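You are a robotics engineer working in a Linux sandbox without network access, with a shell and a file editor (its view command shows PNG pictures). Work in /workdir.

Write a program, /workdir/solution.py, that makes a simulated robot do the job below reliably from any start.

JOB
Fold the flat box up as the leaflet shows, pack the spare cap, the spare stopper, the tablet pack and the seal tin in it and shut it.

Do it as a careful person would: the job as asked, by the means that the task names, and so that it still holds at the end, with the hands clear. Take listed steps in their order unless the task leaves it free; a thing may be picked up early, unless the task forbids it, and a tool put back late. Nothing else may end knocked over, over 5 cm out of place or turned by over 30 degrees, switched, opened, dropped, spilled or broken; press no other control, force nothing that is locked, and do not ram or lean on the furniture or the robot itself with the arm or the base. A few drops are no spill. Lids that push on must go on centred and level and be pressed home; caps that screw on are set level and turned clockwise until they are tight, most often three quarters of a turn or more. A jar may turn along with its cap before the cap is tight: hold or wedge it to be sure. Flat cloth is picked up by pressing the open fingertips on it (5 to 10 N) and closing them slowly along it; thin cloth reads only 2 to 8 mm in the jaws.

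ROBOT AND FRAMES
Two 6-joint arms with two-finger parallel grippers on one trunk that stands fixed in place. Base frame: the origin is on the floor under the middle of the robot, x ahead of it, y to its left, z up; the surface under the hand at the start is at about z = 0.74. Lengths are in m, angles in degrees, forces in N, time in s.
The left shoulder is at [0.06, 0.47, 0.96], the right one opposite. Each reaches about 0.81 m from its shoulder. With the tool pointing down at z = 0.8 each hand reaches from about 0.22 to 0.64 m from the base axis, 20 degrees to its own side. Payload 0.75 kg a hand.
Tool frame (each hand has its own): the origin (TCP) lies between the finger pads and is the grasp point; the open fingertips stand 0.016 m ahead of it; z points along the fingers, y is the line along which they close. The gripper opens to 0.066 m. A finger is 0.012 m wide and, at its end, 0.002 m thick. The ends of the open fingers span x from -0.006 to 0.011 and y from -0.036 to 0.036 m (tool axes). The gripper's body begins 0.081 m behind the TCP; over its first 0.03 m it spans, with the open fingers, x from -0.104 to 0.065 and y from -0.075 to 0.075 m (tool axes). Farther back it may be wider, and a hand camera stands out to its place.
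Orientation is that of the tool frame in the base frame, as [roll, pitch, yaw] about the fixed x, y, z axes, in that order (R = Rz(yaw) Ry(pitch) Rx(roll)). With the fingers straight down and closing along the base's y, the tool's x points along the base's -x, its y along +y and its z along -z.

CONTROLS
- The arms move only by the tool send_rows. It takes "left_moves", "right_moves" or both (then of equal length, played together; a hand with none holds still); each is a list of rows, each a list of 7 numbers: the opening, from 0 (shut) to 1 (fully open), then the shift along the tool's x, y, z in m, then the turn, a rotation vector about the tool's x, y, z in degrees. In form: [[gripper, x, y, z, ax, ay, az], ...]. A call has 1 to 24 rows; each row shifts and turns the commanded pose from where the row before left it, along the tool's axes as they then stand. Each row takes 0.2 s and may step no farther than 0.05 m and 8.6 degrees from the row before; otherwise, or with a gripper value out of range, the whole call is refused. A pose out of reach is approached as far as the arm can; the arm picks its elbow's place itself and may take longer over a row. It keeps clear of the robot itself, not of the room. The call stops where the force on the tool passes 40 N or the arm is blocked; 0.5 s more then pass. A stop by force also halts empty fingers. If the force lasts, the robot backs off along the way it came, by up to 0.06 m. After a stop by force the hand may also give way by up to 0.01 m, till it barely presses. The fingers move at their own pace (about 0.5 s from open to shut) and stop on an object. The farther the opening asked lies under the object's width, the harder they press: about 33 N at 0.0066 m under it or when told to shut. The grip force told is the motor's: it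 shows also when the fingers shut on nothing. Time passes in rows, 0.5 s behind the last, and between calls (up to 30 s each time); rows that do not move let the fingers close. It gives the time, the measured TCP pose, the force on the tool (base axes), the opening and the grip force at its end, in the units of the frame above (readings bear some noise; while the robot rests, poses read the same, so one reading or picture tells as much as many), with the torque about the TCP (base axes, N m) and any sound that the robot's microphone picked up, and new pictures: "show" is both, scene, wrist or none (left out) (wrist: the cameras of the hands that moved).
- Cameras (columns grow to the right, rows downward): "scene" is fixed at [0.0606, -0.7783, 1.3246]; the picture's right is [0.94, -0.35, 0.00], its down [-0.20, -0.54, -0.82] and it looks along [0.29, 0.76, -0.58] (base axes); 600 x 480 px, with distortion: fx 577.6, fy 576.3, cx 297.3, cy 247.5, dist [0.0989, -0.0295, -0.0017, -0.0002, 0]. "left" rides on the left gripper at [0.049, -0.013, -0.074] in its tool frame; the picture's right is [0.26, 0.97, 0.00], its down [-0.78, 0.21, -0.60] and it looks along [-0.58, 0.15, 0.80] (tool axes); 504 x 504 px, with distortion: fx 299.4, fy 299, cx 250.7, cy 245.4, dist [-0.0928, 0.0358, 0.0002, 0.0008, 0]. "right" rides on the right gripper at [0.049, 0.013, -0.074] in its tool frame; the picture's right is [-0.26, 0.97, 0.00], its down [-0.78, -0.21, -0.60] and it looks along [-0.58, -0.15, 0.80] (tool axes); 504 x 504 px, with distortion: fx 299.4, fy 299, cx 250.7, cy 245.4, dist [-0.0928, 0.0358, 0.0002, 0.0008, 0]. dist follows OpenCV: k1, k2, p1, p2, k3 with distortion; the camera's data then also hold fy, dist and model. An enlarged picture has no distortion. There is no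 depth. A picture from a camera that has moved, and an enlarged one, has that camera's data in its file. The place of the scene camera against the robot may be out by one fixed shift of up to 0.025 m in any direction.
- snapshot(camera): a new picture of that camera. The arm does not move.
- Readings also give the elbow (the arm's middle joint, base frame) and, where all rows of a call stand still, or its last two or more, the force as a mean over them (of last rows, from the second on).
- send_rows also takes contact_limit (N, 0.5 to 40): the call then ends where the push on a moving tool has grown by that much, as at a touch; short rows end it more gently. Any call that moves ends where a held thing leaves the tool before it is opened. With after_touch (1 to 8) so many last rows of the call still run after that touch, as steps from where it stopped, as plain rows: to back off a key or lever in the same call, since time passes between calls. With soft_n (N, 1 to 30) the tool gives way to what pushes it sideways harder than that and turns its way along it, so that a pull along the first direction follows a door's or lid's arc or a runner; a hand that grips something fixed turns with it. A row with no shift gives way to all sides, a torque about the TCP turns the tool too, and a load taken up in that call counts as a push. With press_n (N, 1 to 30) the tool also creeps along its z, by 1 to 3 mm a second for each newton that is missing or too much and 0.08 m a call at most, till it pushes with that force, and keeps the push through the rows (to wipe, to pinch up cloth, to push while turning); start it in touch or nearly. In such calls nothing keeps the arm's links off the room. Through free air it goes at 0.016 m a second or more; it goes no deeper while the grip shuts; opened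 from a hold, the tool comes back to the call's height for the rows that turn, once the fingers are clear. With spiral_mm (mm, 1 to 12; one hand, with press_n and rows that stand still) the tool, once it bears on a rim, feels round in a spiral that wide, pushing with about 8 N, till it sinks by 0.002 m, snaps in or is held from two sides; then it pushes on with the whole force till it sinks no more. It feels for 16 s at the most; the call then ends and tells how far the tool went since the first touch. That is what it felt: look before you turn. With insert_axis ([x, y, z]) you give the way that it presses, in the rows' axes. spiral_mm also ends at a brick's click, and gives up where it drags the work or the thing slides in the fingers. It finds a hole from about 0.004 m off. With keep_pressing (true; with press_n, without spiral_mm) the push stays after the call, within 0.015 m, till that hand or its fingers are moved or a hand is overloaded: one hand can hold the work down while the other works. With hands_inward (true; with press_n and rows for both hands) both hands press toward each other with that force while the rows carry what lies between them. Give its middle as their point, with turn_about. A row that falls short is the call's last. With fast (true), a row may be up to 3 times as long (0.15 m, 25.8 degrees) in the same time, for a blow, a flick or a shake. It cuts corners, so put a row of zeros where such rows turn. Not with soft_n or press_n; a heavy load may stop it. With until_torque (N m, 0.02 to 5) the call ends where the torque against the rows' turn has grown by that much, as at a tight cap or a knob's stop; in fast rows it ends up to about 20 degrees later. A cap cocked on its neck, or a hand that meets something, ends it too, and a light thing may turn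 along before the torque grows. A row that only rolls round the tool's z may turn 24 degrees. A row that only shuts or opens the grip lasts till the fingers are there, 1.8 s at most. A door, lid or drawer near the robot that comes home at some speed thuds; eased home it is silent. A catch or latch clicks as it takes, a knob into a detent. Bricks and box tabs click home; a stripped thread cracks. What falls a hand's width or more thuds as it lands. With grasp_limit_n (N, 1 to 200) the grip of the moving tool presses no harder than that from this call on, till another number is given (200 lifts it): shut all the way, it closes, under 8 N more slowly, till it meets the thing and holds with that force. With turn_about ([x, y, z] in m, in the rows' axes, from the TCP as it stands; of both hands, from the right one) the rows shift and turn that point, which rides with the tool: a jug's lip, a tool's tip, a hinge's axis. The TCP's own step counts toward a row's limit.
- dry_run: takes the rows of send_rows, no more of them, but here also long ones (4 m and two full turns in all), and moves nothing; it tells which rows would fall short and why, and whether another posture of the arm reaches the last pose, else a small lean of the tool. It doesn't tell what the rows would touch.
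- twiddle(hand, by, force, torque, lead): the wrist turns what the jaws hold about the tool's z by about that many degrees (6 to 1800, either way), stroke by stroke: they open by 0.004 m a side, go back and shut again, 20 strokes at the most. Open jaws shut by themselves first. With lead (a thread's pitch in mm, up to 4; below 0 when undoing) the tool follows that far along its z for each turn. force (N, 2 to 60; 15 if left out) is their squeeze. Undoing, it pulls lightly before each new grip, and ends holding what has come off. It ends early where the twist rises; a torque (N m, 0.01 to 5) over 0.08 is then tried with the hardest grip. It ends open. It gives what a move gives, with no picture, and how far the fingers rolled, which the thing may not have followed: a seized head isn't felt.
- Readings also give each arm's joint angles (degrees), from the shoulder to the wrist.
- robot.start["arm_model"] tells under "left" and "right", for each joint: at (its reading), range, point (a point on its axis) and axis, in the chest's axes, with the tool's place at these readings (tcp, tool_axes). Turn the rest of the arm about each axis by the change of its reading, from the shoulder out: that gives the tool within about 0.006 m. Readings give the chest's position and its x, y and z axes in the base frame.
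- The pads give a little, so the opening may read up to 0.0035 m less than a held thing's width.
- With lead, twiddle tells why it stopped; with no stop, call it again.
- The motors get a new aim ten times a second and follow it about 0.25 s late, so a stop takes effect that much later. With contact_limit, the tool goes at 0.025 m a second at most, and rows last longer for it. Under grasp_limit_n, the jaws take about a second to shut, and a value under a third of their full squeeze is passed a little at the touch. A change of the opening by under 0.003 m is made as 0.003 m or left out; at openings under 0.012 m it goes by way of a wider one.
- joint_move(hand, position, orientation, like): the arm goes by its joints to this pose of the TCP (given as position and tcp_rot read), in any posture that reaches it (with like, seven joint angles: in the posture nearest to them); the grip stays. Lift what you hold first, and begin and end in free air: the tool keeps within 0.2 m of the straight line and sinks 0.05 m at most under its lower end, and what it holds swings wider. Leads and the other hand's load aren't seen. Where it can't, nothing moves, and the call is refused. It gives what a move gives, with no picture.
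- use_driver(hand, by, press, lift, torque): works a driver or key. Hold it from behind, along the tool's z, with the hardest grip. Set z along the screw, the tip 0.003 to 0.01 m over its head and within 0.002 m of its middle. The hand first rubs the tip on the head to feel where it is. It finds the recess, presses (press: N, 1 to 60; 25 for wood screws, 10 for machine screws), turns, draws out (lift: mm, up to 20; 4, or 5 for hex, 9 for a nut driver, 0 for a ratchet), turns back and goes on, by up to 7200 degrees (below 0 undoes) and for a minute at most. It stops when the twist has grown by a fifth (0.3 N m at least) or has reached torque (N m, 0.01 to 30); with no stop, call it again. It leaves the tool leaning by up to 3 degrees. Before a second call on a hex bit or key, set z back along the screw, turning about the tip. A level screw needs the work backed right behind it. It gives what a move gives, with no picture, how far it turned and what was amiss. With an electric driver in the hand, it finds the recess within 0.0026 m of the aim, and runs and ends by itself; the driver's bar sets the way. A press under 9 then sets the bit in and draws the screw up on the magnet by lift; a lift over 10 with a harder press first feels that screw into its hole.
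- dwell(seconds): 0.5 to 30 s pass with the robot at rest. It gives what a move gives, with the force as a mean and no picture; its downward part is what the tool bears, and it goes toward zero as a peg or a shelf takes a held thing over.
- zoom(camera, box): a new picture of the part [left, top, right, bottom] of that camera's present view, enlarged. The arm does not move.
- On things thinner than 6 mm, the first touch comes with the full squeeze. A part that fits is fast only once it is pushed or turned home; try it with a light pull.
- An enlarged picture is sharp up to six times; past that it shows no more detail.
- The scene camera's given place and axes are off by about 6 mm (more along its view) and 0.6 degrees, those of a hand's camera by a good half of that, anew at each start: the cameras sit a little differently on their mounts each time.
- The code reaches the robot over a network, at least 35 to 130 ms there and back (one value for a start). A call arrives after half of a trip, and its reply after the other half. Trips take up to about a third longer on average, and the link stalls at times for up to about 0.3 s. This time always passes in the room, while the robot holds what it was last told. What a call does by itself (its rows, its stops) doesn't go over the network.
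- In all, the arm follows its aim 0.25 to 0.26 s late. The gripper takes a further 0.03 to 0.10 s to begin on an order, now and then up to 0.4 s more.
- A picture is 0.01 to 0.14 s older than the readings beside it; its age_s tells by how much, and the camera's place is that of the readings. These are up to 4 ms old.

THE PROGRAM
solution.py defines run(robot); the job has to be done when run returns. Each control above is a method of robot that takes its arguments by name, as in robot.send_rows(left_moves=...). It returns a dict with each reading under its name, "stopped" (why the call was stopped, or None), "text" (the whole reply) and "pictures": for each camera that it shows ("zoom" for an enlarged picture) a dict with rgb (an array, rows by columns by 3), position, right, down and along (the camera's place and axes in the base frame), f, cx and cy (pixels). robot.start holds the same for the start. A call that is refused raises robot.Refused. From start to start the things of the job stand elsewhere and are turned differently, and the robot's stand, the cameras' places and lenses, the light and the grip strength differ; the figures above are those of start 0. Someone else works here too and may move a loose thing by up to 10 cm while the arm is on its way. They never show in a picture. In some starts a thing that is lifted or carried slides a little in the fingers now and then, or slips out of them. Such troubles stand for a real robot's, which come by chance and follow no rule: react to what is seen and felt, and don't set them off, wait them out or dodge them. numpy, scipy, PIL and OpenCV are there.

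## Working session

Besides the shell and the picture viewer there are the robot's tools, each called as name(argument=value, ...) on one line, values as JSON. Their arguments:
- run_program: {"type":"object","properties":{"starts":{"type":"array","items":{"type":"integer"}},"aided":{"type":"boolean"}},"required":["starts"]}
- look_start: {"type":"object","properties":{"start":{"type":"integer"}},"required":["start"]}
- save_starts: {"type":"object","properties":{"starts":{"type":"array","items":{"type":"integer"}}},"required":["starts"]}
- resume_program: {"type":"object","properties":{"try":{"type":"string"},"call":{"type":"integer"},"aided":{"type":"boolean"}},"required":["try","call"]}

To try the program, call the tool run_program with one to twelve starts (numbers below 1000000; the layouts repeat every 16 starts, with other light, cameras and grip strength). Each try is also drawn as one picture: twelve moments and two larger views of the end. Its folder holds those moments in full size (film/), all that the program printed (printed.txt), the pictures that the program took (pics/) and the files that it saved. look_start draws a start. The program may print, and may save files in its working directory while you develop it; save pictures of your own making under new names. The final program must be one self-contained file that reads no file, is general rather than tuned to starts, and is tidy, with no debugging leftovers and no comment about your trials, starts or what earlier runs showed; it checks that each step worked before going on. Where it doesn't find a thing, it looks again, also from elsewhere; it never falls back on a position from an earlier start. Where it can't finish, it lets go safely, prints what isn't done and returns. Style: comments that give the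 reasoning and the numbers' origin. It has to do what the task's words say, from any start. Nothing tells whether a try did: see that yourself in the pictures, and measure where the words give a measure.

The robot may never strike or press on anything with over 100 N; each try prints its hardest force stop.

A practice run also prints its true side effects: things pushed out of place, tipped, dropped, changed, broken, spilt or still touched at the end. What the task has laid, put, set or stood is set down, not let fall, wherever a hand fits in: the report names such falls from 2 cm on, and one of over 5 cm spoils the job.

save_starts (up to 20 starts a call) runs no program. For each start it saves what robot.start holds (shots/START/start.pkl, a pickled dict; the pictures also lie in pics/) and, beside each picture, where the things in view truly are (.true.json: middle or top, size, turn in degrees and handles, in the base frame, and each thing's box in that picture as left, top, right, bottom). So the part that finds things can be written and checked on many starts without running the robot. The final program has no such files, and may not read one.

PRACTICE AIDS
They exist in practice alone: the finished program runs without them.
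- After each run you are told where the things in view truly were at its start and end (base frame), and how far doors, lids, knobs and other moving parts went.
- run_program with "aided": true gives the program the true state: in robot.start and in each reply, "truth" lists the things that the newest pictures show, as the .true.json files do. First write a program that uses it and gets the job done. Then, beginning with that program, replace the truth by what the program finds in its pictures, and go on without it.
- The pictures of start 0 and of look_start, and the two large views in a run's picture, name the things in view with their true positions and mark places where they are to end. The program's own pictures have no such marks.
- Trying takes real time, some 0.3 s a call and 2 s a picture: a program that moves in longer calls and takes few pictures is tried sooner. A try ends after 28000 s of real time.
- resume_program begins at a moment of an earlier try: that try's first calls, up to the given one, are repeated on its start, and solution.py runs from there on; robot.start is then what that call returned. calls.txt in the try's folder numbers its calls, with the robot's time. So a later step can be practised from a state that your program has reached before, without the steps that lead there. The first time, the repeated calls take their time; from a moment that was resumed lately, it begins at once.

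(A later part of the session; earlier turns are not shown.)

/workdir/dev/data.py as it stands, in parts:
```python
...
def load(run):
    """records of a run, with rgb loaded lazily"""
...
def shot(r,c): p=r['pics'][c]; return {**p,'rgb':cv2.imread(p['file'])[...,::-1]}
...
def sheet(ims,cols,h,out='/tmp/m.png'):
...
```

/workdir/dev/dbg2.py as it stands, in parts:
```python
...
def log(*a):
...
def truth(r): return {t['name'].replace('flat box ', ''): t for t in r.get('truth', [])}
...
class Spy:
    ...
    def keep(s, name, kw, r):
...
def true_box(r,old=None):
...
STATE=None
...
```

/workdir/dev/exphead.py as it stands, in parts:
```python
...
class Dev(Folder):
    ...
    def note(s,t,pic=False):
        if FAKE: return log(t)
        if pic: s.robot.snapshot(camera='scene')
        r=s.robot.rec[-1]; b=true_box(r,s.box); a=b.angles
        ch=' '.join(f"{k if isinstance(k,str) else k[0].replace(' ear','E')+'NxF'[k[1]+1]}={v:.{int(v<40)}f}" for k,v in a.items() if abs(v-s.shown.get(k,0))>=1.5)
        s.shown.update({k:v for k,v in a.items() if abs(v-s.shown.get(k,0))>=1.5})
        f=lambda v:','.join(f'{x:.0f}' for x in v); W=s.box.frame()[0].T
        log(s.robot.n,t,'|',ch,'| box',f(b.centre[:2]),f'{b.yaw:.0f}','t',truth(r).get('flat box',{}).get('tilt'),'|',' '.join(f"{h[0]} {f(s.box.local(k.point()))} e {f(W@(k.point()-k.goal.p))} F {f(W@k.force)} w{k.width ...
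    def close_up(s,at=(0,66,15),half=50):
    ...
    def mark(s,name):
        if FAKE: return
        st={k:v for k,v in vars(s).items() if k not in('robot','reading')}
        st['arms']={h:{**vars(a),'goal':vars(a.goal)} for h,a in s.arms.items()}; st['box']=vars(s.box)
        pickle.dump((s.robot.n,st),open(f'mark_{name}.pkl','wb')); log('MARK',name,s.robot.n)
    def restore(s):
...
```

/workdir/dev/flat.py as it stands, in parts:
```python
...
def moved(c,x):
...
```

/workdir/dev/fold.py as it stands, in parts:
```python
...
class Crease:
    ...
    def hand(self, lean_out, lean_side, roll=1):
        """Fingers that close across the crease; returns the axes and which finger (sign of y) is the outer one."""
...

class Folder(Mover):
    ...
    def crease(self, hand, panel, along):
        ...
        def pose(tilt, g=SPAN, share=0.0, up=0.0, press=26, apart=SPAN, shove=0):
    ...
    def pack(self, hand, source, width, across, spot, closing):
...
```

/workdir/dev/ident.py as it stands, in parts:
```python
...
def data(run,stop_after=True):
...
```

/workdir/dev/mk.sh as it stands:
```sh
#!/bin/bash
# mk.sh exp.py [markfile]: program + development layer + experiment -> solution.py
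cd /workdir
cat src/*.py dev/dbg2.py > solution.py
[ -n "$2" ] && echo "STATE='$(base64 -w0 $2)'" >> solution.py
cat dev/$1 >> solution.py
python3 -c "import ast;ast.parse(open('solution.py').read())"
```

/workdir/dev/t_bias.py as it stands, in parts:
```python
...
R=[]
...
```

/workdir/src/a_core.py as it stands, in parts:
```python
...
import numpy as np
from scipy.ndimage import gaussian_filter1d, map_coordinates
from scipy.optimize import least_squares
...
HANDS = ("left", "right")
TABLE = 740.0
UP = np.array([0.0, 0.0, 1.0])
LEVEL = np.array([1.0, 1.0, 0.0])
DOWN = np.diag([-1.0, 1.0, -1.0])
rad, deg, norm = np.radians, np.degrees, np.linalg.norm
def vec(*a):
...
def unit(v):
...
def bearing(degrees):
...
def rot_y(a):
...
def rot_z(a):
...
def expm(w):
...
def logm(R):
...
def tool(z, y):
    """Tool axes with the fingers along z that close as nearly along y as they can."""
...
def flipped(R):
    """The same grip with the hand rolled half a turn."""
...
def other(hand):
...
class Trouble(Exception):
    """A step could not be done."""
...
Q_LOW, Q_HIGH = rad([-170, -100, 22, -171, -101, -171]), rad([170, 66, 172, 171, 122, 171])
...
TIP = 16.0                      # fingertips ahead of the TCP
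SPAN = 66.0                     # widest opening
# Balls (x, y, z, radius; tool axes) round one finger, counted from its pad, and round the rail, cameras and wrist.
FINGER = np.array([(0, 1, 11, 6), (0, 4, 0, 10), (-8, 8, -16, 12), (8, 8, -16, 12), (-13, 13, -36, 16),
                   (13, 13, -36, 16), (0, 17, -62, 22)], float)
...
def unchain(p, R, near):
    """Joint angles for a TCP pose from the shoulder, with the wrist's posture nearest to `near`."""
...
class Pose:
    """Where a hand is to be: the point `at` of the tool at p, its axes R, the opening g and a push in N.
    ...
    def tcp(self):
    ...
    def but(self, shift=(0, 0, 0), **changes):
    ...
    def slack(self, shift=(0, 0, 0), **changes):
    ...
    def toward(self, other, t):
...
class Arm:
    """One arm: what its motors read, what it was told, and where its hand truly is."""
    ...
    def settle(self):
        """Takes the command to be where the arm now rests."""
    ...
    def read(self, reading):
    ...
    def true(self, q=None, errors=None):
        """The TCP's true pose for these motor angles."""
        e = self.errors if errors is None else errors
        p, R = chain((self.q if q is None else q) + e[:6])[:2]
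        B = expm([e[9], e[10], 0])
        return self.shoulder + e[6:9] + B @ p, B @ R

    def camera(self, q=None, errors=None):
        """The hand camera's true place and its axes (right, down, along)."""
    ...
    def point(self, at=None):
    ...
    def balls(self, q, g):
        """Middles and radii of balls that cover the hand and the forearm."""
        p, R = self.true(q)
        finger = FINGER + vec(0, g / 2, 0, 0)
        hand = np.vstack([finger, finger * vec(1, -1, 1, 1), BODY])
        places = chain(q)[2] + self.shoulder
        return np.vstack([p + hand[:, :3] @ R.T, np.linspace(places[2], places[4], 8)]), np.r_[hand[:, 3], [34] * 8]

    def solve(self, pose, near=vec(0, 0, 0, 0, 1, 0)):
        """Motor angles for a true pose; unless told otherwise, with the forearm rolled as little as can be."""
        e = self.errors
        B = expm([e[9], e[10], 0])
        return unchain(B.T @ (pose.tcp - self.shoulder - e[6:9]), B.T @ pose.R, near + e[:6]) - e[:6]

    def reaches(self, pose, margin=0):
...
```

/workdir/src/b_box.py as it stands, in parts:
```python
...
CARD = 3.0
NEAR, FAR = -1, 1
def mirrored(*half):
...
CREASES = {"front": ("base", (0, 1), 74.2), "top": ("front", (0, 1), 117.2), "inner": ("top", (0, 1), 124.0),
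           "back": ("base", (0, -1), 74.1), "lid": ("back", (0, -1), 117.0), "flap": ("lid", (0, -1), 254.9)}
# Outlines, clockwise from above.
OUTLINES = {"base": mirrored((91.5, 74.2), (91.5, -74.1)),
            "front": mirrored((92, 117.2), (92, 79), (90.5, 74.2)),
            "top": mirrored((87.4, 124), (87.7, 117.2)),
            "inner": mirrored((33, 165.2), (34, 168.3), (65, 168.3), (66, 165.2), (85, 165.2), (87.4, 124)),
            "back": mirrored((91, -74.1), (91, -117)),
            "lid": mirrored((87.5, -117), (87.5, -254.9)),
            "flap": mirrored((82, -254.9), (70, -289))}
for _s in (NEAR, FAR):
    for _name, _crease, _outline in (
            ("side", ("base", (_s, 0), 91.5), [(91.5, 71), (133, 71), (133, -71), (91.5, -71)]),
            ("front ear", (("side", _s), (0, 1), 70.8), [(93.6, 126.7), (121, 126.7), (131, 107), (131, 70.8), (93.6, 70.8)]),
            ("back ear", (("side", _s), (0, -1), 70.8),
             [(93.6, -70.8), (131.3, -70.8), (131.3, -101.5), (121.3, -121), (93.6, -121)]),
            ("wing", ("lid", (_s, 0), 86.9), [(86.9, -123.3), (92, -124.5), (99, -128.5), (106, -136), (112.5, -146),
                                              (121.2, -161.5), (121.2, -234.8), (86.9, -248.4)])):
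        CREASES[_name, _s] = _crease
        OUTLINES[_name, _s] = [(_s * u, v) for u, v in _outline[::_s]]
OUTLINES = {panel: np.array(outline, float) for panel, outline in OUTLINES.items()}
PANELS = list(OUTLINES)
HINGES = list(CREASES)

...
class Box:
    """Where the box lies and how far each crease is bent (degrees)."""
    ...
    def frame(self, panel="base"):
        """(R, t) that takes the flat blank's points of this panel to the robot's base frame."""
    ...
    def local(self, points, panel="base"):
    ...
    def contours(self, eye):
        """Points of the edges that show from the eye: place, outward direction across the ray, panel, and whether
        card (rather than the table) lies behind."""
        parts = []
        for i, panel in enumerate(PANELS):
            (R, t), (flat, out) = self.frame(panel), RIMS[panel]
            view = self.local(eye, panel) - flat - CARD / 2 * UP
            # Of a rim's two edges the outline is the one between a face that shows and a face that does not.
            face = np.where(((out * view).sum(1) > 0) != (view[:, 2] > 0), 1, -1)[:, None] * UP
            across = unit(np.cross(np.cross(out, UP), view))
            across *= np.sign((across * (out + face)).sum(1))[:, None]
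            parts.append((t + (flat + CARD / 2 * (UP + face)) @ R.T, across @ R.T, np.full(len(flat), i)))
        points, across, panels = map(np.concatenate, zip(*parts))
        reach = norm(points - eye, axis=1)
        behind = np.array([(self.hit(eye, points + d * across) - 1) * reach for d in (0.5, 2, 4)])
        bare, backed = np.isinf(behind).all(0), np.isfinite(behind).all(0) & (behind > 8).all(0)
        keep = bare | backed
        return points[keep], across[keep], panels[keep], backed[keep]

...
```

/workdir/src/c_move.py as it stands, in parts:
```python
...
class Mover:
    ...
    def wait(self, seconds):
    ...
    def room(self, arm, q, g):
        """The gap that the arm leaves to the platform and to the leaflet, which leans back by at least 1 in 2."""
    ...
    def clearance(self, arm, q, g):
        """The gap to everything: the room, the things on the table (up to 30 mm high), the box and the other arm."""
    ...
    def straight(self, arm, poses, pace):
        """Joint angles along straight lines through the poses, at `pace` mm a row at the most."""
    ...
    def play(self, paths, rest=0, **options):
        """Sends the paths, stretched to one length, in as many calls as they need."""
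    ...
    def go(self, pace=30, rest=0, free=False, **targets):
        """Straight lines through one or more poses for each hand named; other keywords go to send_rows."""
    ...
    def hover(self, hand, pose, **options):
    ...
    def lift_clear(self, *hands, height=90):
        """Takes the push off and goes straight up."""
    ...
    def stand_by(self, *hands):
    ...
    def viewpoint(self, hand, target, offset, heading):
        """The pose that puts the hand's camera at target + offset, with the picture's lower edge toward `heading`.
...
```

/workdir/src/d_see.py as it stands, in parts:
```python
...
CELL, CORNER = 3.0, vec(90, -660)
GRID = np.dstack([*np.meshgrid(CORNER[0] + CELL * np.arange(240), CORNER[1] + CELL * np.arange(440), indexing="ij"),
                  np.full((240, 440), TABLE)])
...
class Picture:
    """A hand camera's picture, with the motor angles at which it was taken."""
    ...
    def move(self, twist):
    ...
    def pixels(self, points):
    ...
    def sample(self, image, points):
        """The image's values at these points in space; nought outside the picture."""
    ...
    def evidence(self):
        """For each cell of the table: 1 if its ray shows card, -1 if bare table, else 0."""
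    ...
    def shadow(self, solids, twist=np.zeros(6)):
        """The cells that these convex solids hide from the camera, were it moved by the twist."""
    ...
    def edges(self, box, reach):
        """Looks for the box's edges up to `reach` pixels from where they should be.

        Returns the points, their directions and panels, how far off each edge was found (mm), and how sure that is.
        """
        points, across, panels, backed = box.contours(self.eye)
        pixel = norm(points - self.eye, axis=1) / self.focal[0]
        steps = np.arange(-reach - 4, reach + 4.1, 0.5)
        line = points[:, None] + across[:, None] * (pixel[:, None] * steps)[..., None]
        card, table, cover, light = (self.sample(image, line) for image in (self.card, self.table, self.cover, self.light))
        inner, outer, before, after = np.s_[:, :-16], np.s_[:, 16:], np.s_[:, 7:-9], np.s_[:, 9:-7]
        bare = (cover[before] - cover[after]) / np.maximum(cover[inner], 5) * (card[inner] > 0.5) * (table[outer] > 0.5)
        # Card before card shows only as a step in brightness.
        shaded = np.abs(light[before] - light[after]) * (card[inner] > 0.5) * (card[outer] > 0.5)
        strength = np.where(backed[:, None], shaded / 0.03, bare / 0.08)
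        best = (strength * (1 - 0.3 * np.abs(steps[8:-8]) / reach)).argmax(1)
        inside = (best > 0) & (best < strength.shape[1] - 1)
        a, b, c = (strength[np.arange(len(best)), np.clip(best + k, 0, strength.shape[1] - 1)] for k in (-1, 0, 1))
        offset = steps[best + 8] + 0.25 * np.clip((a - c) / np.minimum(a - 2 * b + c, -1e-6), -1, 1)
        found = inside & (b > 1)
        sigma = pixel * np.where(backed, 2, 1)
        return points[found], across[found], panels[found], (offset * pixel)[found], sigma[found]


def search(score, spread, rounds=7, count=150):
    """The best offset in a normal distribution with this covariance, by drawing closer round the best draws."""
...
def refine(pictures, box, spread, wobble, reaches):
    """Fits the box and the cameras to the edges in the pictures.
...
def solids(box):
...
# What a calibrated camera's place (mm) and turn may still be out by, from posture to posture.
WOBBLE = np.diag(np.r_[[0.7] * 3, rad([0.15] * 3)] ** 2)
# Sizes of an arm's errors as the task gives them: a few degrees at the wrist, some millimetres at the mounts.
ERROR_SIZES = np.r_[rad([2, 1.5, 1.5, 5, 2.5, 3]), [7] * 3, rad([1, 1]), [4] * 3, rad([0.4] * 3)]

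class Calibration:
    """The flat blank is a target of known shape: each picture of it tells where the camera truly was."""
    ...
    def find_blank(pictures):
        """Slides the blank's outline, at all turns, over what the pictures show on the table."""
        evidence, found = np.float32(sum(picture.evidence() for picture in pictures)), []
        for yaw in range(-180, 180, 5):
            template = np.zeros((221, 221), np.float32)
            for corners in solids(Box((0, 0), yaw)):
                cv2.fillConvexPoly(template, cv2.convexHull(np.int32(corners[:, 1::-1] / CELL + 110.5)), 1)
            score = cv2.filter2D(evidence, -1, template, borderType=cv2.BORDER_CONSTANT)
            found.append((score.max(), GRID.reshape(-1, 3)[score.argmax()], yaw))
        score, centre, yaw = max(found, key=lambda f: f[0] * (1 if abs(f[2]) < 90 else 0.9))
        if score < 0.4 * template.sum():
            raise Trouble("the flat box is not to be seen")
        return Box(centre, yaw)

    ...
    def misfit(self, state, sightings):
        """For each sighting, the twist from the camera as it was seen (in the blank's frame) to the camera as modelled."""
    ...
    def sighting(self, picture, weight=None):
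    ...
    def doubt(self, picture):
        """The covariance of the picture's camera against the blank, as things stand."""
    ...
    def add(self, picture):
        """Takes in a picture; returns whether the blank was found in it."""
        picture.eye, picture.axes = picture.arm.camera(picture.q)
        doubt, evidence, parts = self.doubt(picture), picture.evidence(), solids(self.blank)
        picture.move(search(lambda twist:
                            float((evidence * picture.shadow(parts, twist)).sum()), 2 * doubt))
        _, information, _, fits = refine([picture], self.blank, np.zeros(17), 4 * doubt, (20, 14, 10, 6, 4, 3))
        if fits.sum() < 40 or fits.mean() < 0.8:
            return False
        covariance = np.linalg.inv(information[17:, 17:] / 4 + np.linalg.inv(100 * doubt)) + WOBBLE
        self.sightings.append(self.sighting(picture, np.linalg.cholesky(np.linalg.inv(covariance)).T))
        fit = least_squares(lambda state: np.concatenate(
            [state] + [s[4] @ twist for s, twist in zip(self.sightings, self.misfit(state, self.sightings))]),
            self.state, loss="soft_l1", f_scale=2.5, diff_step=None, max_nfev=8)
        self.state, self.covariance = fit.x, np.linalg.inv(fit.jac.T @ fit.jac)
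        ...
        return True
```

```bash
cd /workdir/src && python3 - <<'E'
s=open('b_box.py').read()
a=s.index('OUTLINES = {"base"'); b=s.index('        CREASES[_name, _s] = _crease')
s=s[:a]+'''OUTLINES = {"base": mirrored((91.5, 74.2), (91.5, -74.1)),
            "front": mirrored((92.5, 117.2), (92.5, 79), (91, 74.2)),
            "top": mirrored((88.6, 124), (88.6, 117.2)),
            "inner": mirrored((33, 165.4), (34, 168.5), (65.5, 168.5), (66.5, 165.4), (86.3, 165.4), (88.7, 124)),
            "back": mirrored((91.5, -74.1), (91.5, -117)),
            "lid": mirrored((88, -117), (88, -255.5)),
            "flap": mirrored((82.8, -255.5), (70.6, -290.2))}
for _s in (NEAR, FAR):
    for _name, _crease, _outline in (
            ("side", ("base", (_s, 0), 91.5), [(91.5, 71), (134.6, 71), (134.6, -71), (91.5, -71)]),
            ("front ear", (("side", _s), (0, 1), 70.8), [(94, 127.1), (122.6, 127.1), (132.8, 107), (132.8, 70.8), (94, 70.8)]),
            ("back ear", (("side", _s), (0, -1), 70.8),
             [(94, -70.8), (132.8, -70.8), (132.8, -101.3), (122.5, -121.3), (94, -121.3)]),
            ("wing", ("lid", (_s, 0), 86.9), [(86.9, -123), (92.2, -124), (99.5, -127.9), (106.8, -135.4), (113.4, -145.5),
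                                              (122.2, -161.2), (122.2, -235.2), (86.9, -249.2)])):
'''+s[b:]
a=s.index("            # Of a rim's two edges"); b=s.index("        points, across, panels = map")
s=s[:a]+'''            # The outline runs between a face that shows and one that does not; but a cut face that is not turned to
            # the light is so dark that the edge seems to lie where the broad face ends.
            shown = np.sign(view[:, 2:]) * UP
            face = np.where(((out * view).sum(1) > 0)[:, None], -shown, shown)
            seeming = np.where((out @ R[2] > 0.5)[:, None], face, 0.8 * shown + 0.2 * face)
            across = unit(np.cross(np.cross(out, UP), view))
            across *= np.sign((across * (out + face)).sum(1))[:, None]
            parts.append((t + (flat + CARD / 2 * (UP + face)) @ R.T, CARD / 2 * (seeming - face) @ R.T, across @ R.T,
                          np.full(len(flat), i)))
'''+s[b:]
s=s.replace("points, across, panels = map(np.concatenate","points, shift, across, panels = map(np.concatenate").replace("return points[keep], across[keep]","return (points + shift)[keep], across[keep]")
open('b_box.py','w').write(s)
s=open('d_see.py').read()
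s=s.replace("offset = steps[best + 8] + 0.25","offset = steps[best + 8] + 0.2 * ~backed + 0.25")
s=s.replace("ERROR_SIZES = np.r_[rad([2, 1.5, 1.5, 5, 2.5, 3]), [7] * 3, rad([1, 1]), [4] * 3, rad([0.4] * 3)]","ERROR_SIZES = np.r_[rad([1.5, 0.7, 0.7, 5, 2.5, 4]), [3] * 3, rad([0.6, 0.6]), [4] * 3, rad([0.3] * 3)]")
s=s.replace(", diff_step=None","")
open('d_see.py','w').write(s)
s=open('a_core.py').read()
s=s.replace("SPAN = 66.0 ","MIDDLE = vec(2.8, 0, 0)         # the fingertips' middle lies this far beside the tool's z; all poses count from it\nSPAN = 66.0 ")
s=s.replace("return self.shoulder + e[6:9] + B @ p, B @ R","return self.shoulder + e[6:9] + B @ (p + R @ MIDDLE), B @ R")
s=s.replace("unchain(B.T @ (pose.tcp - self.shoulder","unchain(B.T @ (pose.tcp - pose.R @ MIDDLE - self.shoulder")
s=s.replace("hand[:, :3] @ R.T","(hand[:, :3] - MIDDLE) @ R.T").replace("FINGER = np.array([(0, 1, 11, 6), (0, 4, 0, 10),","FINGER = np.array([(3, 1, 11, 6), (2, 4, 0, 10),")
open('a_core.py','w').write(s)
E
cd ../dev; ./mk.sh x_cal.py; (python3 t_cal.py 0 1 3 7 > /tmp/o1 & python3 t_cal.py 9 10 11 13 > /tmp/o2; wait; cat /tmp/o1 /tmp/o2 | grep -A1 blank | cut -c1-170); python3 t_bias.py;  python3 t_bias3.py 7 1e6
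cat > t_col.py <<'E'
from data import *
ims=[]
for st in (0,1,3,7,9,10,11,13):
    rec=load(f'049_start{st}'); _,err,c,yaw=pickle.load(open(f'cal_{st}.pkl','rb')); box=Box(c,yaw); T=true_box(rec[0]); arms={h:Arm(h,rec[0]) for h in HANDS}
    things={}
    for r in rec: things.update(truth(r))
    pics=[]
    for h in HANDS:
        arms[h].errors=err[h]
        for r in [r for r in rec if h in r['pics']][:4]: arms[h].read(r); pics.append(Picture(arms[h],shot(r,h))); pics[-1].rgb=shot(r,h)['rgb']
    s=f'{st}'
    for n in('spare cap','spare stopper','tablet pack','seal tin'):
        t=things[n]; P=box.centre+(vec(*t['centre'])*1000-T.centre); P[2]=1000*t['foot_top_z'][1]
        r=[r for r in rec if n in truth(r)]; best=None
        for p in pics:
            u=p.pixels(P)
            if 30<u[0]<474 and 25<u[1]<140 and (best is None or norm(P-p.eye)<norm(P-best.eye)): best=p
        if best is None: ims.append(np.zeros((100,100,3),'u1')); s+=' -'; continue
        p=best; G=P+np.array([(a,b,0) for a in range(-10,11,2) for b in range(-10,11,2)]); u=p.pixels(P).astype(int)
        s+=f" | {n[-5:]} %.2f %.2f %.2f"%(np.median(p.sample(p.warmth,G)),np.median(p.sample(p.greenness,G)),np.median(p.sample(p.light,G))-np.median(p.light[p.table]))
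        ims.append(cv2.getRectSubPix(np.ascontiguousarray(p.rgb[...,::-1]),(100,100),tuple(map(float,u))))
    print(s,'| table g %.2f L %.0f'%(np.median(p.greenness[p.table]),np.exp(np.median(p.light[p.table]))))
sheet(ims,16,110)
E
python3 t_col.py
```

```text
++++++++++++++++++++++++-+++++ blank [-2.   2.4  0. ] 0.06 time 21
   chi [1.3 0.6 0.5 0.4 0.9 0.8 0.6 0.9 0.5 0.8 1.2 1.2 1.5 0.9 1.2 0.8 0.9 1.1 0.6 0.8 0.6 0.7 0.5 0.4 0.6 0.9 0.3 1.1 0.4]
--
++++-+++++++++++++++++++++++++ blank [ 3.3 -0.7  0. ] -0.86 time 21
   chi [0.5 1.  0.4 0.3 0.5 0.5 0.9 0.5 0.5 0.5 0.5 1.  0.3 1.3 1.1 1.2 0.9 0.7 0.5 0.8 0.8 0.3 0.8 0.5 0.4 1.1 0.7 0.6 0.5]
--
++++++++++++++++++++++++++++++ blank [-6.1  2.2  0. ] 0.32 time 22
   chi [0.5 0.5 0.7 0.5 0.7 0.8 1.1 0.6 0.6 0.6 0.4 0.6 1.5 0.4 0.7 0.5 0.7 0.5 0.6 0.4 0.6 0.5 0.3 0.8 0.5 0.9 0.6 0.7 0.6 0.4]
--
++++-+++++++++-+++++++++++++++ blank [-2.5 -4.   0. ] -0.35 time 21
   chi [0.4 0.7 0.6 0.5 0.7 0.3 0.4 0.7 0.6 0.3 0.4 0.7 0.4 0.8 0.6 0.6 0.5 0.2 0.6 0.3 0.4 0.7 0.7 0.8 0.8 0.7 0.3 1. ]
--
++++++++++++++++++++-+++++++++ blank [-2.4 -1.5  0. ] -0.47 time 21
   chi [0.6 0.7 0.7 0.9 1.4 0.7 0.6 0.5 0.3 0.9 0.9 0.5 0.9 1.  0.4 1.4 0.5 0.3 0.5 0.4 1.6 0.5 0.5 0.7 1.3 0.8 1.9 0.5 0.6]
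--
++++++++++++-+++++++++++++++++ blank [3.7 9.2 0. ] 0.37 time 21
   chi [0.9 1.1 0.5 1.5 0.8 1.1 0.5 0.6 0.3 0.7 0.3 0.5 0.6 0.5 0.6 0.4 0.8 0.7 0.9 1.4 0.6 0.8 0.9 0.7 1.2 2.4 1.1 0.9 1.8]
--
+++++++++++-+++++++++-+++++++- blank [1.3 3.2 0. ] 0.37 time 20
   chi [0.5 0.7 0.3 0.6 0.5 0.4 0.4 0.7 0.7 0.2 1.5 0.4 0.9 0.3 0.4 0.3 0.3 0.5 0.5 0.4 0.7 1.3 0.9 0.6 0.6 0.3 0.9]
--
++++++++++++++++++++++++++++++ blank [-3.7  0.1  0. ] 0.14 time 22
   chi [0.8 1.  0.5 0.4 1.  0.5 0.6 0.6 0.3 0.6 0.5 0.4 0.7 0.8 1.4 0.6 0.3 0.4 0.7 0.5 0.6 0.7 0.4 0.5 0.7 0.6 1.  0.8 0.7 0.8]
inner 50 168 0.12 | inner 76 165 0.13 | inner 88 145 0.17 | lid 88 -186 0.01 | side 135 0 0.26 | front ear 108 127 0.12 | front ear 128 117 0.26 | front ear 133 89 0.2 | back ear 133 -86 0.16 | back ear 128 -111 0.23 | back ear 108 -121 0.08 | lid 0 -256 0.46 | flap 77 -273 0.08 | flap 0 -290 0.29 | wing 103 -132 0.04 | wing 110 -140 0.19 | wing 118 -153 0.14 | wing 122 -198 0.16 | wing 105 -242 0.23 | 
px bias, top z, bottom z, sag [-0.05, -0.67, 0.0, -0.0, -0.0, 0.0, -0.0] [0.04, 1.55, 3.16, 0.0, 0.0, 0.0, 0.0]
mean [-0.3 -0.   0.1  1.1  0.2  0.2 -0.  -0.   0.2  0.1  0.  -0.5  0.4  0.9 -0.1 -0.   0. ] 
std  [1.  0.4 0.3 3.1 1.4 3.  0.6 2.5 1.  0.2 0.5 3.3 2.4 3.2 0.2 0.2 0. ]
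0 | e cap -0.90 -0.03 -0.18 | opper 0.36 -0.02 -1.21 |  pack 0.17 0.50 -0.29 | l tin 2.02 0.44 -0.15 | table g 0.01 L 103
1 - - |  pack 0.14 0.57 -0.35 | l tin 1.93 0.44 -0.20 | table g 0.04 L 125
3 | e cap -0.87 -0.00 -0.16 - - - | table g 0.04 L 146
7 | e cap -0.50 -0.06 0.03 - |  pack 0.20 0.52 -0.35 | l tin 1.95 0.45 -0.23 | table g 0.03 L 110
9 | e cap -0.97 -0.00 -0.26 | opper 0.44 0.00 -0.84 |  pack 0.16 0.51 -0.28 - | table g 0.01 L 139
10 - - - - | table g 0.03 L 143
11 | e cap -0.97 -0.01 -0.29 | opper 0.37 0.00 -1.24 - - | table g 0.04 L 118
13 | e cap -0.74 -0.04 -0.17 - |  pack 0.18 0.53 -0.41 | l tin 1.93 0.44 -0.17 | table g 0.03 L 136
```

View /tmp/m.png

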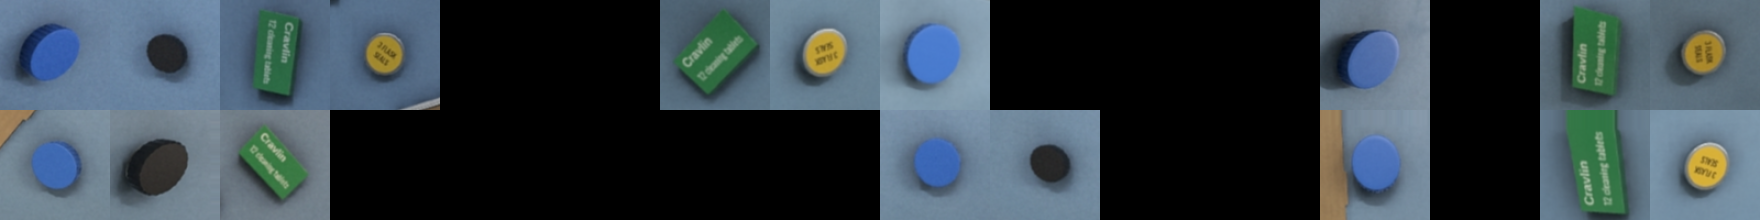

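```bash
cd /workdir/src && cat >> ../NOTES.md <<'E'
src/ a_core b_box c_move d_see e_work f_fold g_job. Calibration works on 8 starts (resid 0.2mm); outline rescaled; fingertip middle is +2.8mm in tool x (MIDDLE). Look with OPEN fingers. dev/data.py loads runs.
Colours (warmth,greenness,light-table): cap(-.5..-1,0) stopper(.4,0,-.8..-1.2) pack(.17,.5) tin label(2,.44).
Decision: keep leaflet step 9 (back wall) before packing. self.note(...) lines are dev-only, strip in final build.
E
python3 - <<'E'
s=open('d_see.py').read()
s=s.replace("WOBBLE = np.diag(np.r_[[0.7] * 3, rad([0.15] * 3)] ** 2)","WOBBLE = np.diag(np.r_[[0.4] * 3, rad([0.1] * 3)] ** 2)")
s=s.replace('''        picture.move(search(lambda twist:
                            float((evidence * picture.shadow(parts, twist)).sum()), 2 * doubt))
''','''        if deg(np.sqrt(np.trace(doubt[3:, 3:]))) > 1:
            picture.move(search(lambda twist: (evidence * picture.shadow(parts, twist)).sum(), 2 * doubt))
''')
s=s.replace("import gaussian_filter1d","import gaussian_filter1d")
s+='''

def locate(pictures, box, doubts):
    """The box as the pictures show it, starting from `box`; `doubts` are the creases that may have bent far."""
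    spread = np.r_[8, 8, 3, [15 if k in doubts else 1 if abs(box.angles[k]) < 2 else 3 for k in HINGES]]
    box, _, panels, fits = refine(pictures, box, spread, WOBBLE, (10, 6, 4, 3))
    return box


def disc(radius):
    return cv2.getStructuringElement(cv2.MORPH_ELLIPSE, (2 * int(radius / CELL) + 1,) * 2)


class Table:
    """Which part of the table is free: whatever stands on it hides its blue from every side."""

    def __init__(self, pictures, blank):
        free = sum(cv2.erode(np.uint8(picture.evidence() < -0.5), disc(4)) for picture in pictures) > 0
        free |= (blank.distance(GRID.reshape(-1, 3)) < 1).reshape(free.shape)
        # Holes up to the size of the loose things are closed: those will be moved.
        self.free = cv2.morphologyEx(np.uint8(free), cv2.MORPH_CLOSE, disc(42))
        x, self.y, start = GRID[:, 0, 0], GRID[0, :, 1], int((400 - CORNER[0]) / CELL)
        self.front = np.percentile(x[start - np.cumprod(self.free[start::-1], 0).sum(0).astype(int) + 1][np.abs(self.y) < 330], 60)
        self.back = minimum_filter1d(400 + CELL * np.cumprod(self.free[start:], 0).sum(0), 9)
        self.back[self.back < 440] = 700

    def far_limit(self, y):
        return np.interp(y, self.y, self.back)


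class Item:
    """One of the four things.  `colour` picks its pixels, which fill a solid from `low` to its top, `inset` smaller."""

    def __init__(self, name, length, width, height, colour, spot, closing, low=0.0, inset=0.0):
        self.name, self.width, self.height, self.colour, self.spot, self.closing = name, width, height, colour, spot, closing
        self.round, self.radius = length == width, length / 2 if length == width else np.hypot(length, width) / 2
        ring = ([(width / 2 - inset) * bearing(a) for a in range(0, 360, 20)] if self.round else
                [vec(a * length / 2, b * width / 2, 0) for a in (-1, 1) for b in (-1, 1)])
        self.solid = np.array([p + z * UP for p in ring for z in (low, height)])
        self.place, self.yaw = None, 0.0

    def find(self, picture):
        """(misfit, foot, yaw) for each blob of this colour that has the thing's size and shape."""
        mask = cv2.morphologyEx(np.uint8(picture.sample(self.colour(picture), GRID) > 0.5), cv2.MORPH_CLOSE, disc(4))
        found = []
        for outline in cv2.findContours(cv2.morphologyEx(mask, cv2.MORPH_OPEN, disc(4)), cv2.RETR_EXTERNAL, cv2.CHAIN_APPROX_NONE)[0]:
            if not 400 < cv2.contourArea(outline) * CELL ** 2 < 9000:
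                continue
            blob = cv2.fillConvexPoly(np.zeros_like(mask), cv2.convexHull(outline), 1)
            share = 1 - self.solid[:, 2].mean() / (picture.eye[2] - TABLE)
            foot = GRID[blob > 0].mean(0) * share + (picture.eye * LEVEL + TABLE * UP) * (1 - share)
            if not (np.abs(picture.pixels(foot) - picture.middle) < 235).all():
                continue
            shadows = {yaw: picture.shadow([foot + self.solid @ rot_z(rad(yaw)).T]) for yaw in range(0, 1 if self.round else 180, 2)}
            misfits = {yaw: 1 - (shadow & blob).sum() / (shadow | blob).sum() for yaw, shadow in shadows.items()}
            yaw = min(misfits, key=misfits.get)
            found.append((misfits[yaw], foot, yaw))
        return [f for f in found if f[0] < 0.35]

    def update(self, pictures, reach=1000):
        """Takes the best sighting within `reach` of where the thing was; returns whether there was one."""
        found = [f for picture in pictures for f in self.find(picture) if self.place is None or norm(f[1] - self.place) < reach]
        if found:
            _, self.place, self.yaw = min(found, key=lambda f: f[0])
        return bool(found)


def items():
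    """In the order of packing, each with its place in the box (u, v) and the line along which the fingers close there.

    The places leave 10 mm between the things, and room at the walls for the fingers, the wings and the flap.
    """
    return [Item("tablet pack", 75, 42, 20, lambda p: (p.greenness > 0.25) & (p.warmth < 0.8), (-38, -29), 90),
            Item("seal tin", 50, 50, 19, lambda p: (p.greenness > 0.22) & (p.warmth > 1.3), (40, -28), 0, low=19, inset=3),
            Item("spare cap", 50, 50, 24, lambda p: (p.warmth < -0.3) & (np.abs(p.greenness) < 0.25), (-36, 26), 0),
            Item("spare stopper", 39, 39, 26, lambda p: (p.light < np.median(p.light[p.table | p.card]) - 0.55)
                 & (np.abs(p.warmth - 0.45) < 0.3), (36, 28), 0, low=12)]
'''
open('d_see.py','w').write(s)
s=open('a_core.py').read()
s=s.replace("gaussian_filter1d, map_coordinates","gaussian_filter1d, map_coordinates, minimum_filter1d")
open('a_core.py','w').write(s)
E
cat > e_work.py <<'E'


# --------------------------------------------------------------------------------------------------
# Looking round, moving the things and sliding the box
# --------------------------------------------------------------------------------------------------
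HOME = Box((400, 40), 0)        # both hands reach all of the box here
GRIP_HEIGHT = 7.0               # of the fingertips over a thing's foot


class Worker(Mover):
    def __init__(self, robot):
        super().__init__(robot)
        self.items, self.table = items(), None

    def photograph(self, **poses):
        for hand, pose in poses.items():
            self.hover(hand, pose)
        # Three rows at rest let the soft joints settle, as a picture may be older than the readings.
        self.play({h: [(self.arms[h].aim, self.arms[h].goal)] for h in poses}, rest=2, show="wrist")
        return [Picture(self.arms[h], self.reading["pictures"][h]) for h in poses]

    def free_view(self, hand, target, offset, heading):
        """This viewpoint, or the nearest one toward the hand's shoulder that is within reach and clear."""
        arm = self.arms[hand]
        for shift in range(0, 260, 20):
            nearer = shift * unit((arm.shoulder + vec(150, 0, 0) - target) * LEVEL)
            pose = self.viewpoint(hand, target + 0.5 * nearer, offset + 0.5 * nearer, heading)
            if arm.reaches(pose, 2) and self.room(arm, arm.solve(pose), SPAN) > 20:
                return pose
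        raise Trouble(f"the {hand} hand finds no place to look from")

    def from_above(self, hand, place, height, turn=0):
        away = unit((place - self.arms[hand].shoulder) * LEVEL)
        return self.photograph(**{hand: self.free_view(hand, place, height * (UP - 0.15 * away), rot_z(rad(turn)) @ away)})

    def survey(self):
        """Finds the blank, calibrates both arms on it, and maps the table and the things."""
        pictures = [Picture(self.arms[h], self.robot.start["pictures"][h]) for h in HANDS]
        self.stand_by("right")
        for hand, arm in self.arms.items():
            for x, y, turn in ((330, 0, 10), (400, 20, 95)):
                view = self.free_view(hand, vec(x, y * arm.side - 30, TABLE), vec(-10, 140 * arm.side, 430), bearing(-turn * arm.side))
                pictures += self.photograph(**{hand: view})
            self.stand_by(hand)
        calibration = Calibration(self.arms, pictures)
        for picture in pictures[:1:-1]:
            calibration.add(picture)
        for hand, arm in self.arms.items():
            self.box = calibration.blank
            views = sorted(self.calibration_views(arm)[:9], key=lambda view: arm.solve(view)[5])
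            for view in views:
                pictures += self.photograph(**{hand: view})
                calibration.add(pictures[-1])
            if sum(sighting[0] is arm for sighting in calibration.sightings) < 6:
                raise Trouble(f"the {hand} camera does not see the flat box well enough")
            for x in (330, 470):
                pictures += self.from_above(hand, vec(x, 370 * arm.side, TABLE), 400, 25 * arm.side * (x < 400))
            self.stand_by(hand)
        for picture in pictures:
            picture.eye, picture.axes = picture.arm.camera(picture.q)
        self.box, self.table = calibration.blank, Table(pictures, calibration.blank)
        self.far_limit = self.table.far_limit
        for item in self.items:
            item.update(pictures[2:]) or self.hunt(item)
        self.note(calibration)

    def calibration_views(self, arm):
        """Views of the blank's ends that differ in every joint; irrational steps spread them evenly."""
        views = []
        for i in range(80):
            target = self.box.at(*[(70, 100), (-60, -200), (-60, 90), (80, -190), (40, -90)][i % 5])
            away = unit((target - arm.shoulder) * LEVEL)
            offset = unit(UP - 0.35 * away + 0.6 * np.sqrt(i * 0.755 % 1) * bearing(137.5 * i)) * (260 + 90 * (i * 0.57 % 1))
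            view = self.viewpoint(arm.name, target, offset, rot_z(rad(220 * (i * 0.618 % 1) - 110)) @ away)
            if arm.reaches(view, 4) and self.clearance(arm, arm.solve(view), SPAN) > 35:
                views.append(view)
        return views

    def hunt(self, item):
        """Looks all over the table for a thing that is not where it was."""
        places = [vec(x, y, TABLE) for x in (330, 520) for y in (-430, -230, -30, 230, 430)]
        for place in sorted(places, key=lambda p: 0 if item.place is None else norm(p - item.place)):
            hand = HANDS[int(place[1] < 0)]
            self.stand_by(other(hand))
            if item.update(self.from_above(hand, place, 360)):
                return
        raise Trouble(f"the {item.name} is not to be seen")

    def look(self, u=0, v=-40, doubts=(), hands=HANDS):
        """Measures the box from either side of its point (u, v); `doubts` are the creases that were worked on."""
        views = {}
        for hand in sorted(hands, key=lambda h: -self.arms[h].side * self.arms[h].goal.p[1]):
            side = self.arms[hand].side
            target = self.box.at(0.5 * u, v)
            views[hand] = self.free_view(hand, target, vec(-30 - 0.5 * u, 190 * side, 290), bearing(-80 * side))
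        self.box = self.locate(self.photograph(**views), doubts)

    def locate(self, pictures, doubts):
        return locate(pictures, self.box, doubts)

    def margin(self, hand, pose):
        """How much a working pose has to spare, in mm: to the joints' limits, the room and the table's front edge."""
        arm = self.arms[hand]
        q = arm.solve(pose)
        joints = deg(np.minimum(q - Q_LOW, Q_HIGH - q)) * vec(5, 5, 1.5, 3, 3, 3)
        edge = min(pose.tcp[0], pose.p[0]) - self.table.front - 4 if pose.p[2] < TABLE + 10 else np.inf
        return min(joints.min(), 2 * (deg(abs(q[4])) - 6), self.room(arm, q, pose.g) + 8, edge)

    def choose_grasp(self, hand, item, target, closing=None):
        """The hand's axes at the thing and at the target: it leans alike at both, so that the thing stays level."""
        arm, choices = self.arms[hand], []
        others = [i for i in self.items if i is not item]

        def best(place, turns, lean, g):
            rated = []
            for turn in turns:
                pose = Pose(place + GRIP_HEIGHT * UP, rot_z(rad(turn)) @ DOWN @ rot_y(rad(lean)), g)
                q = arm.solve(pose)
                p, r = arm.balls(q, g)
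                gaps = [np.hypot(np.maximum(norm((p - i.place) * LEVEL, axis=1) - i.radius, 0), np.maximum(p[:, 2] - TABLE - i.height, 0))
                        for i in others] + [self.box.distance(p) + 5]
                spare = min(self.margin(hand, pose), self.margin(hand, pose.but(80 * UP)), (np.min(gaps, axis=0) - r)[p[:, 2] > TABLE + 15].min() + 15)
                rated.append((min(spare, 25) - 0.02 * deg(abs(q[5])), pose.R))
            return max(rated, key=lambda r: r[0])

        for lean in (0, 10, -10, 20, -20, 30, -30, 40, -40):
            here = best(item.place, range(0, 360, 15) if item.round else (item.yaw, item.yaw + 180), lean, SPAN)
            there = best(target, range(0, 360, 15) if closing is None else (closing + 90, closing - 90), lean, item.width)
            choices.append((here[0] + there[0] + 2 * min(here[0], there[0]) - 0.3 * abs(lean), here[1], there[1]))
        return max(choices, key=lambda c: c[0])[1:]

    def pick(self, item, target, closing=None):
        """Takes hold of a thing; returns the hand and the pose that sets it down at the target.

        Someone may move the thing while the arm is on its way, so the hand looks once more from just over it.
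        """
        for _ in range(5):
            hand = HANDS[int(item.place[1] < 0)]
            self.stand_by(other(hand))
            if not item.update(self.from_above(hand, item.place, 270), 150):
                self.hunt(item)
                continue
            R, R_there = self.choose_grasp(hand, item, target, closing)
            seen = item.place
            if not item.update(self.photograph(**{hand: Pose(seen + 55 * UP, R, SPAN)}), 150) and False or norm(item.place - seen) > 6:
                continue
            self.move(hand, Pose(seen + GRIP_HEIGHT * UP, R, SPAN), 10, rest=1)
            width = self.grip(hand, 0, 10)
            self.note((item.name, "gripped", round(width, 1), (item.place - seen)[:2]))
            # The pads give by up to 3.5 mm.
            if -5 < width - item.width < 3:
                return hand, Pose(target + GRIP_HEIGHT * UP, R_there, 0)
            self.grip(hand, SPAN)
            self.lift_clear(hand)
        raise Trouble(f"the {item.name} could not be gripped")

    def set_down(self, hand, item, pose, g):
        self.move(hand, pose.but(4 * UP), 12)
        self.move(hand, pose.but(push=-2 * UP), 4, rest=1)
        held = self.arms[hand].width > item.width - 8
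        self.grip(hand, g)
        self.move(hand, [pose.but(up * UP, g=g) for up in (10, 75)], 15)
        if not held:
            raise Trouble(f"the {item.name} slipped out")
        item.place = pose.p * LEVEL + TABLE * UP

    def in_the_way(self, item):
        """The blank is slid about, and the hands lean out low, over this stretch of the table."""
        return -400 < item.place[1] < 420 or self.box.distance(item.place[None])[0] < item.radius + 50

    def park(self, item):
        side = np.sign(item.place[1])
        free = cv2.erode(self.table.free, disc(item.radius + 22), borderValue=0) > 0
        places = GRID[free & (GRID[..., 1] * side > 432) & (np.abs(GRID[..., 0] - 430) < 125)]
        if not len(places):
            raise Trouble(f"there is no room to put the {item.name} aside")
        crowding = sum(np.maximum(i.radius + item.radius + 55 - norm(places - i.place, axis=1), 0) for i in self.items if i is not item)
        target = places[(norm(places - item.place, axis=1) + np.abs(places[:, 1]) + 20 * crowding).argmin()]
        hand, there = self.pick(item, target)
        here = self.arms[hand].goal
        # It goes just high enough to pass over the other things.
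        self.move(hand, here.but(36 * UP), 15)
        self.play({hand: self.swing(hand, there.but(36 * UP))})
        self.set_down(hand, item, there, SPAN)

    def swing(self, hand, pose):
        """A straight line to the pose, with the hand turning about the vertical the way that its wrist can."""
        arm, start = self.arms[hand], self.arms[hand].goal
        q = arm.solve(pose)
        turn = logm(pose.R @ start.R.T)[2]
        turn += 2 * np.pi * round(((q[0] - q[5]) - (arm.aim[0] - arm.aim[5]) - turn) / (2 * np.pi))
        return self.straight(arm, [start.toward(pose, t).but(R=rot_z(t * turn) @ start.R) for t in np.linspace(0, 1, 5)[1:]], 25)

    def holder(self, box, hand, u, v, lean=38, g=30):
        """The pose in which a hand pins the flat card, leaning to its own side to leave room for the other."""
        own = box.way(0, self.arms[hand].side)
        z = -(UP + np.tan(rad(lean)) * own)
        return Pose(box.at(u, v, CARD + 5 * np.sin(rad(lean))), tool(z, np.cross(z, -own)), g)

    def pin(self, hand, pose, force=24):
        self.hover(hand, pose.but(80 * UP))
        self.move(hand, pose.but(15 * UP), free=True)
        self.move(hand, [pose, pose.but(push=-force * UP, lead=False)], 6)

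    def rating(self, box, keys):
        """The least margin of a step's key poses with the box lying so."""
        corners = np.vstack(solids(box))
        spare = min((self.far_limit(corners[:, 1]) + 0.5 * (corners[:, 2] - TABLE) - corners[:, 0]).min() + 4,
                    box.centre[0] - 45 - self.table.front, 25)
        for hand, pose in keys(box):
            if spare < -30:
                break
            spare = min(spare, self.margin(hand, pose))
        return spare

    def arrange(self, keys):
        """Slides the box to where the poses that `keys` gives for it are all within reach, unless they are already."""
        for _ in range(4):
            now = self.rating(self.box, keys)
            if now > 12 and abs(self.box.yaw) < 16:
                return
            cost = lambda box: 0.03 * norm(box.centre - HOME.centre) + 0.2 * abs(box.yaw) - self.rating(box, keys)
            place = lambda d: Box(HOME.centre[:2] + d[:2], np.clip(d[2], -14, 14), self.box.angles)
            goal = place(search(lambda d: -cost(place(d)), np.diag([50, 50, 7]) ** 2, 5, 48))
            self.note(("arrange", round(now), round(self.rating(goal, keys)), goal.centre[:2].round(), round(goal.yaw)))
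            if now > self.rating(goal, keys) - 5 and abs(self.box.yaw) < 16:
                return
            self.drag(goal)
            self.look()

    def drag(self, goal):
        """Both hands press on the card, far apart, and slide it: the fingers hold on card better than card on the table."""
        way = [Box(self.box.centre + t * (goal.centre - self.box.centre), self.box.yaw + t * (goal.yaw - self.box.yaw), goal.angles)
               for t in np.linspace(0, 1, 5)]
        flat = self.box.angles["side", NEAR] + self.box.angles["side", FAR] < 20
        places = {"left": (-8, 15, 50, 100) if flat else (-8, 15), "right": (-185, -150, -220)}
        tracks = {}
        for hand in HANDS:
            options = []
            for u, v, lean in product((0, 30, -30, 60) if flat else (0, 30, -30), places[hand], (20, 35)):
                R = self.holder(HOME, hand, u, v, lean).R
                track = [self.holder(box, hand, u, v, lean).but(R=R) for box in way]
                spare = min(self.margin(hand, pose) for pose in (track[0], track[-1], track[0].but(80 * UP)))
                options.append((min(spare, 20) - 0.01 * len(options), track))
            tracks[hand] = max(options, key=lambda o: o[0])[1]
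        for hand, track in tracks.items():
            self.hover(hand, track[0].but(80 * UP))
        self.go(free=True, **{h: track[0].but(20 * UP) for h, track in tracks.items()})
        self.go(8, **{h: [track[0], track[0].but(push=-12 * UP, lead=False)] for h, track in tracks.items()})
        # The card's friction on the table, 0.35 times the press, is fed forward, or the soft arms would lag by 2 cm.
        pull = {h: 4 * unit(track[-1].p - track[0].p) * min(1, norm(track[-1].p - track[0].p) / 10) for h, track in tracks.items()}
        self.go(8, rest=2, **{h: [p.but(push=pull[h] - 12 * UP, lead=False) for p in track[1:]] for h, track in tracks.items()})
        self.go(8, **{h: track[-1].but(push=-8 * UP, lead=False) for h, track in tracks.items()})
        self.box = goal
        self.lift_clear(*HANDS)
E
sed -i '1i from itertools import product\n' a_core.py
sed -i 's/if not item.update(self.photograph(\*\*{hand: Pose(seen + 55 \* UP, R, SPAN)}), 150) and False or norm(item.place - seen) > 6:/item.update(self.photograph(**{hand: Pose(seen + 55 * UP, R, SPAN)}), 150)\n            if norm(item.place - seen) > 8:/' e_work.py
cat > f_fold.py <<'E'


# --------------------------------------------------------------------------------------------------
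# Folding.  A crease yields at about 14 degrees; bent farther and held for some seconds, it springs
# back to 0.58 of the angle.  So each panel is bent well past the angle that it is to keep.
# --------------------------------------------------------------------------------------------------
KEPT = 0.58
HOLD = 4.0


class Crease:
    """Axes at one place of a crease: `out` along the unbent panel, `up` off it, `side` along it toward the hand's side."""

    def __init__(self, box, hand, panel, along):
        parent, out, distance = CREASES[panel]
        self.origin = box.at(*(vec(*out) * distance + along * np.abs(out[::-1])), CARD / 2, parent)
        self.out, self.up = box.way(*out, 0, parent), box.way(0, 0, 1, parent)
        self.axis = np.cross(self.out, self.up)
        self.side = self.axis * np.sign(self.axis @ box.way(0.01, 1)) * (1 if hand == "left" else -1)
        # The inner wall's tabs are not counted.
        self.width = (OUTLINES[panel] @ out).max() - distance - 3.1 * (panel == "inner")

    def at(self, out, up):
        return self.origin + out * self.out + up * self.up

    def turn(self, angle):
        return expm(rad(angle) * self.axis)

    def hand(self, lean_out, lean_side, roll):
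        """Fingers that close across the crease; returns the axes and which finger (sign of y) is the outer one."""
        z = -(self.up + np.tan(rad(lean_side)) * self.side)
        R = self.turn(-lean_out) @ tool(z, np.cross(z, -roll * self.side))
        return R, np.sign(R[:, 1] @ self.out)


class Pinch:
    """Starts a fold in card that lies flat, where no finger gets under it.

    One fingertip presses on the card inside the crease, the other stands on the table against the panel's edge.
    Closing them while the hand rolls up lifts the edge by friction.
    """

    def __init__(self, box, hand, panel, along, lean=0):
        self.crease = c = Crease(box, hand, panel, along)
        self.R, self.outer = c.hand(0, lean, -1)
        # The outer fingertip lands 4.5 mm off the edge.
        self.foot = c.at(c.width + 4.5 - SPAN, 5 * np.sin(rad(lean)) + CARD / 2)

    def pose(self, tilt, g=SPAN, share=0.0, up=0.0, press=26, apart=SPAN, shove=0):
        """The hand tilted about the inner fingertip; `share` of the press goes to the outer one."""
        R = self.crease.turn(tilt) @ self.R
        return Pose(self.foot + up * UP + R[:, 1] * self.outer * apart * share, R, g,
                    (0, self.outer * apart * (share - 0.5), TIP), -press * UP - shove * self.crease.out, press == 0)


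class Push:
    """Bends a panel whose edge stands off the table, with the pad of the outer one of the open fingers."""

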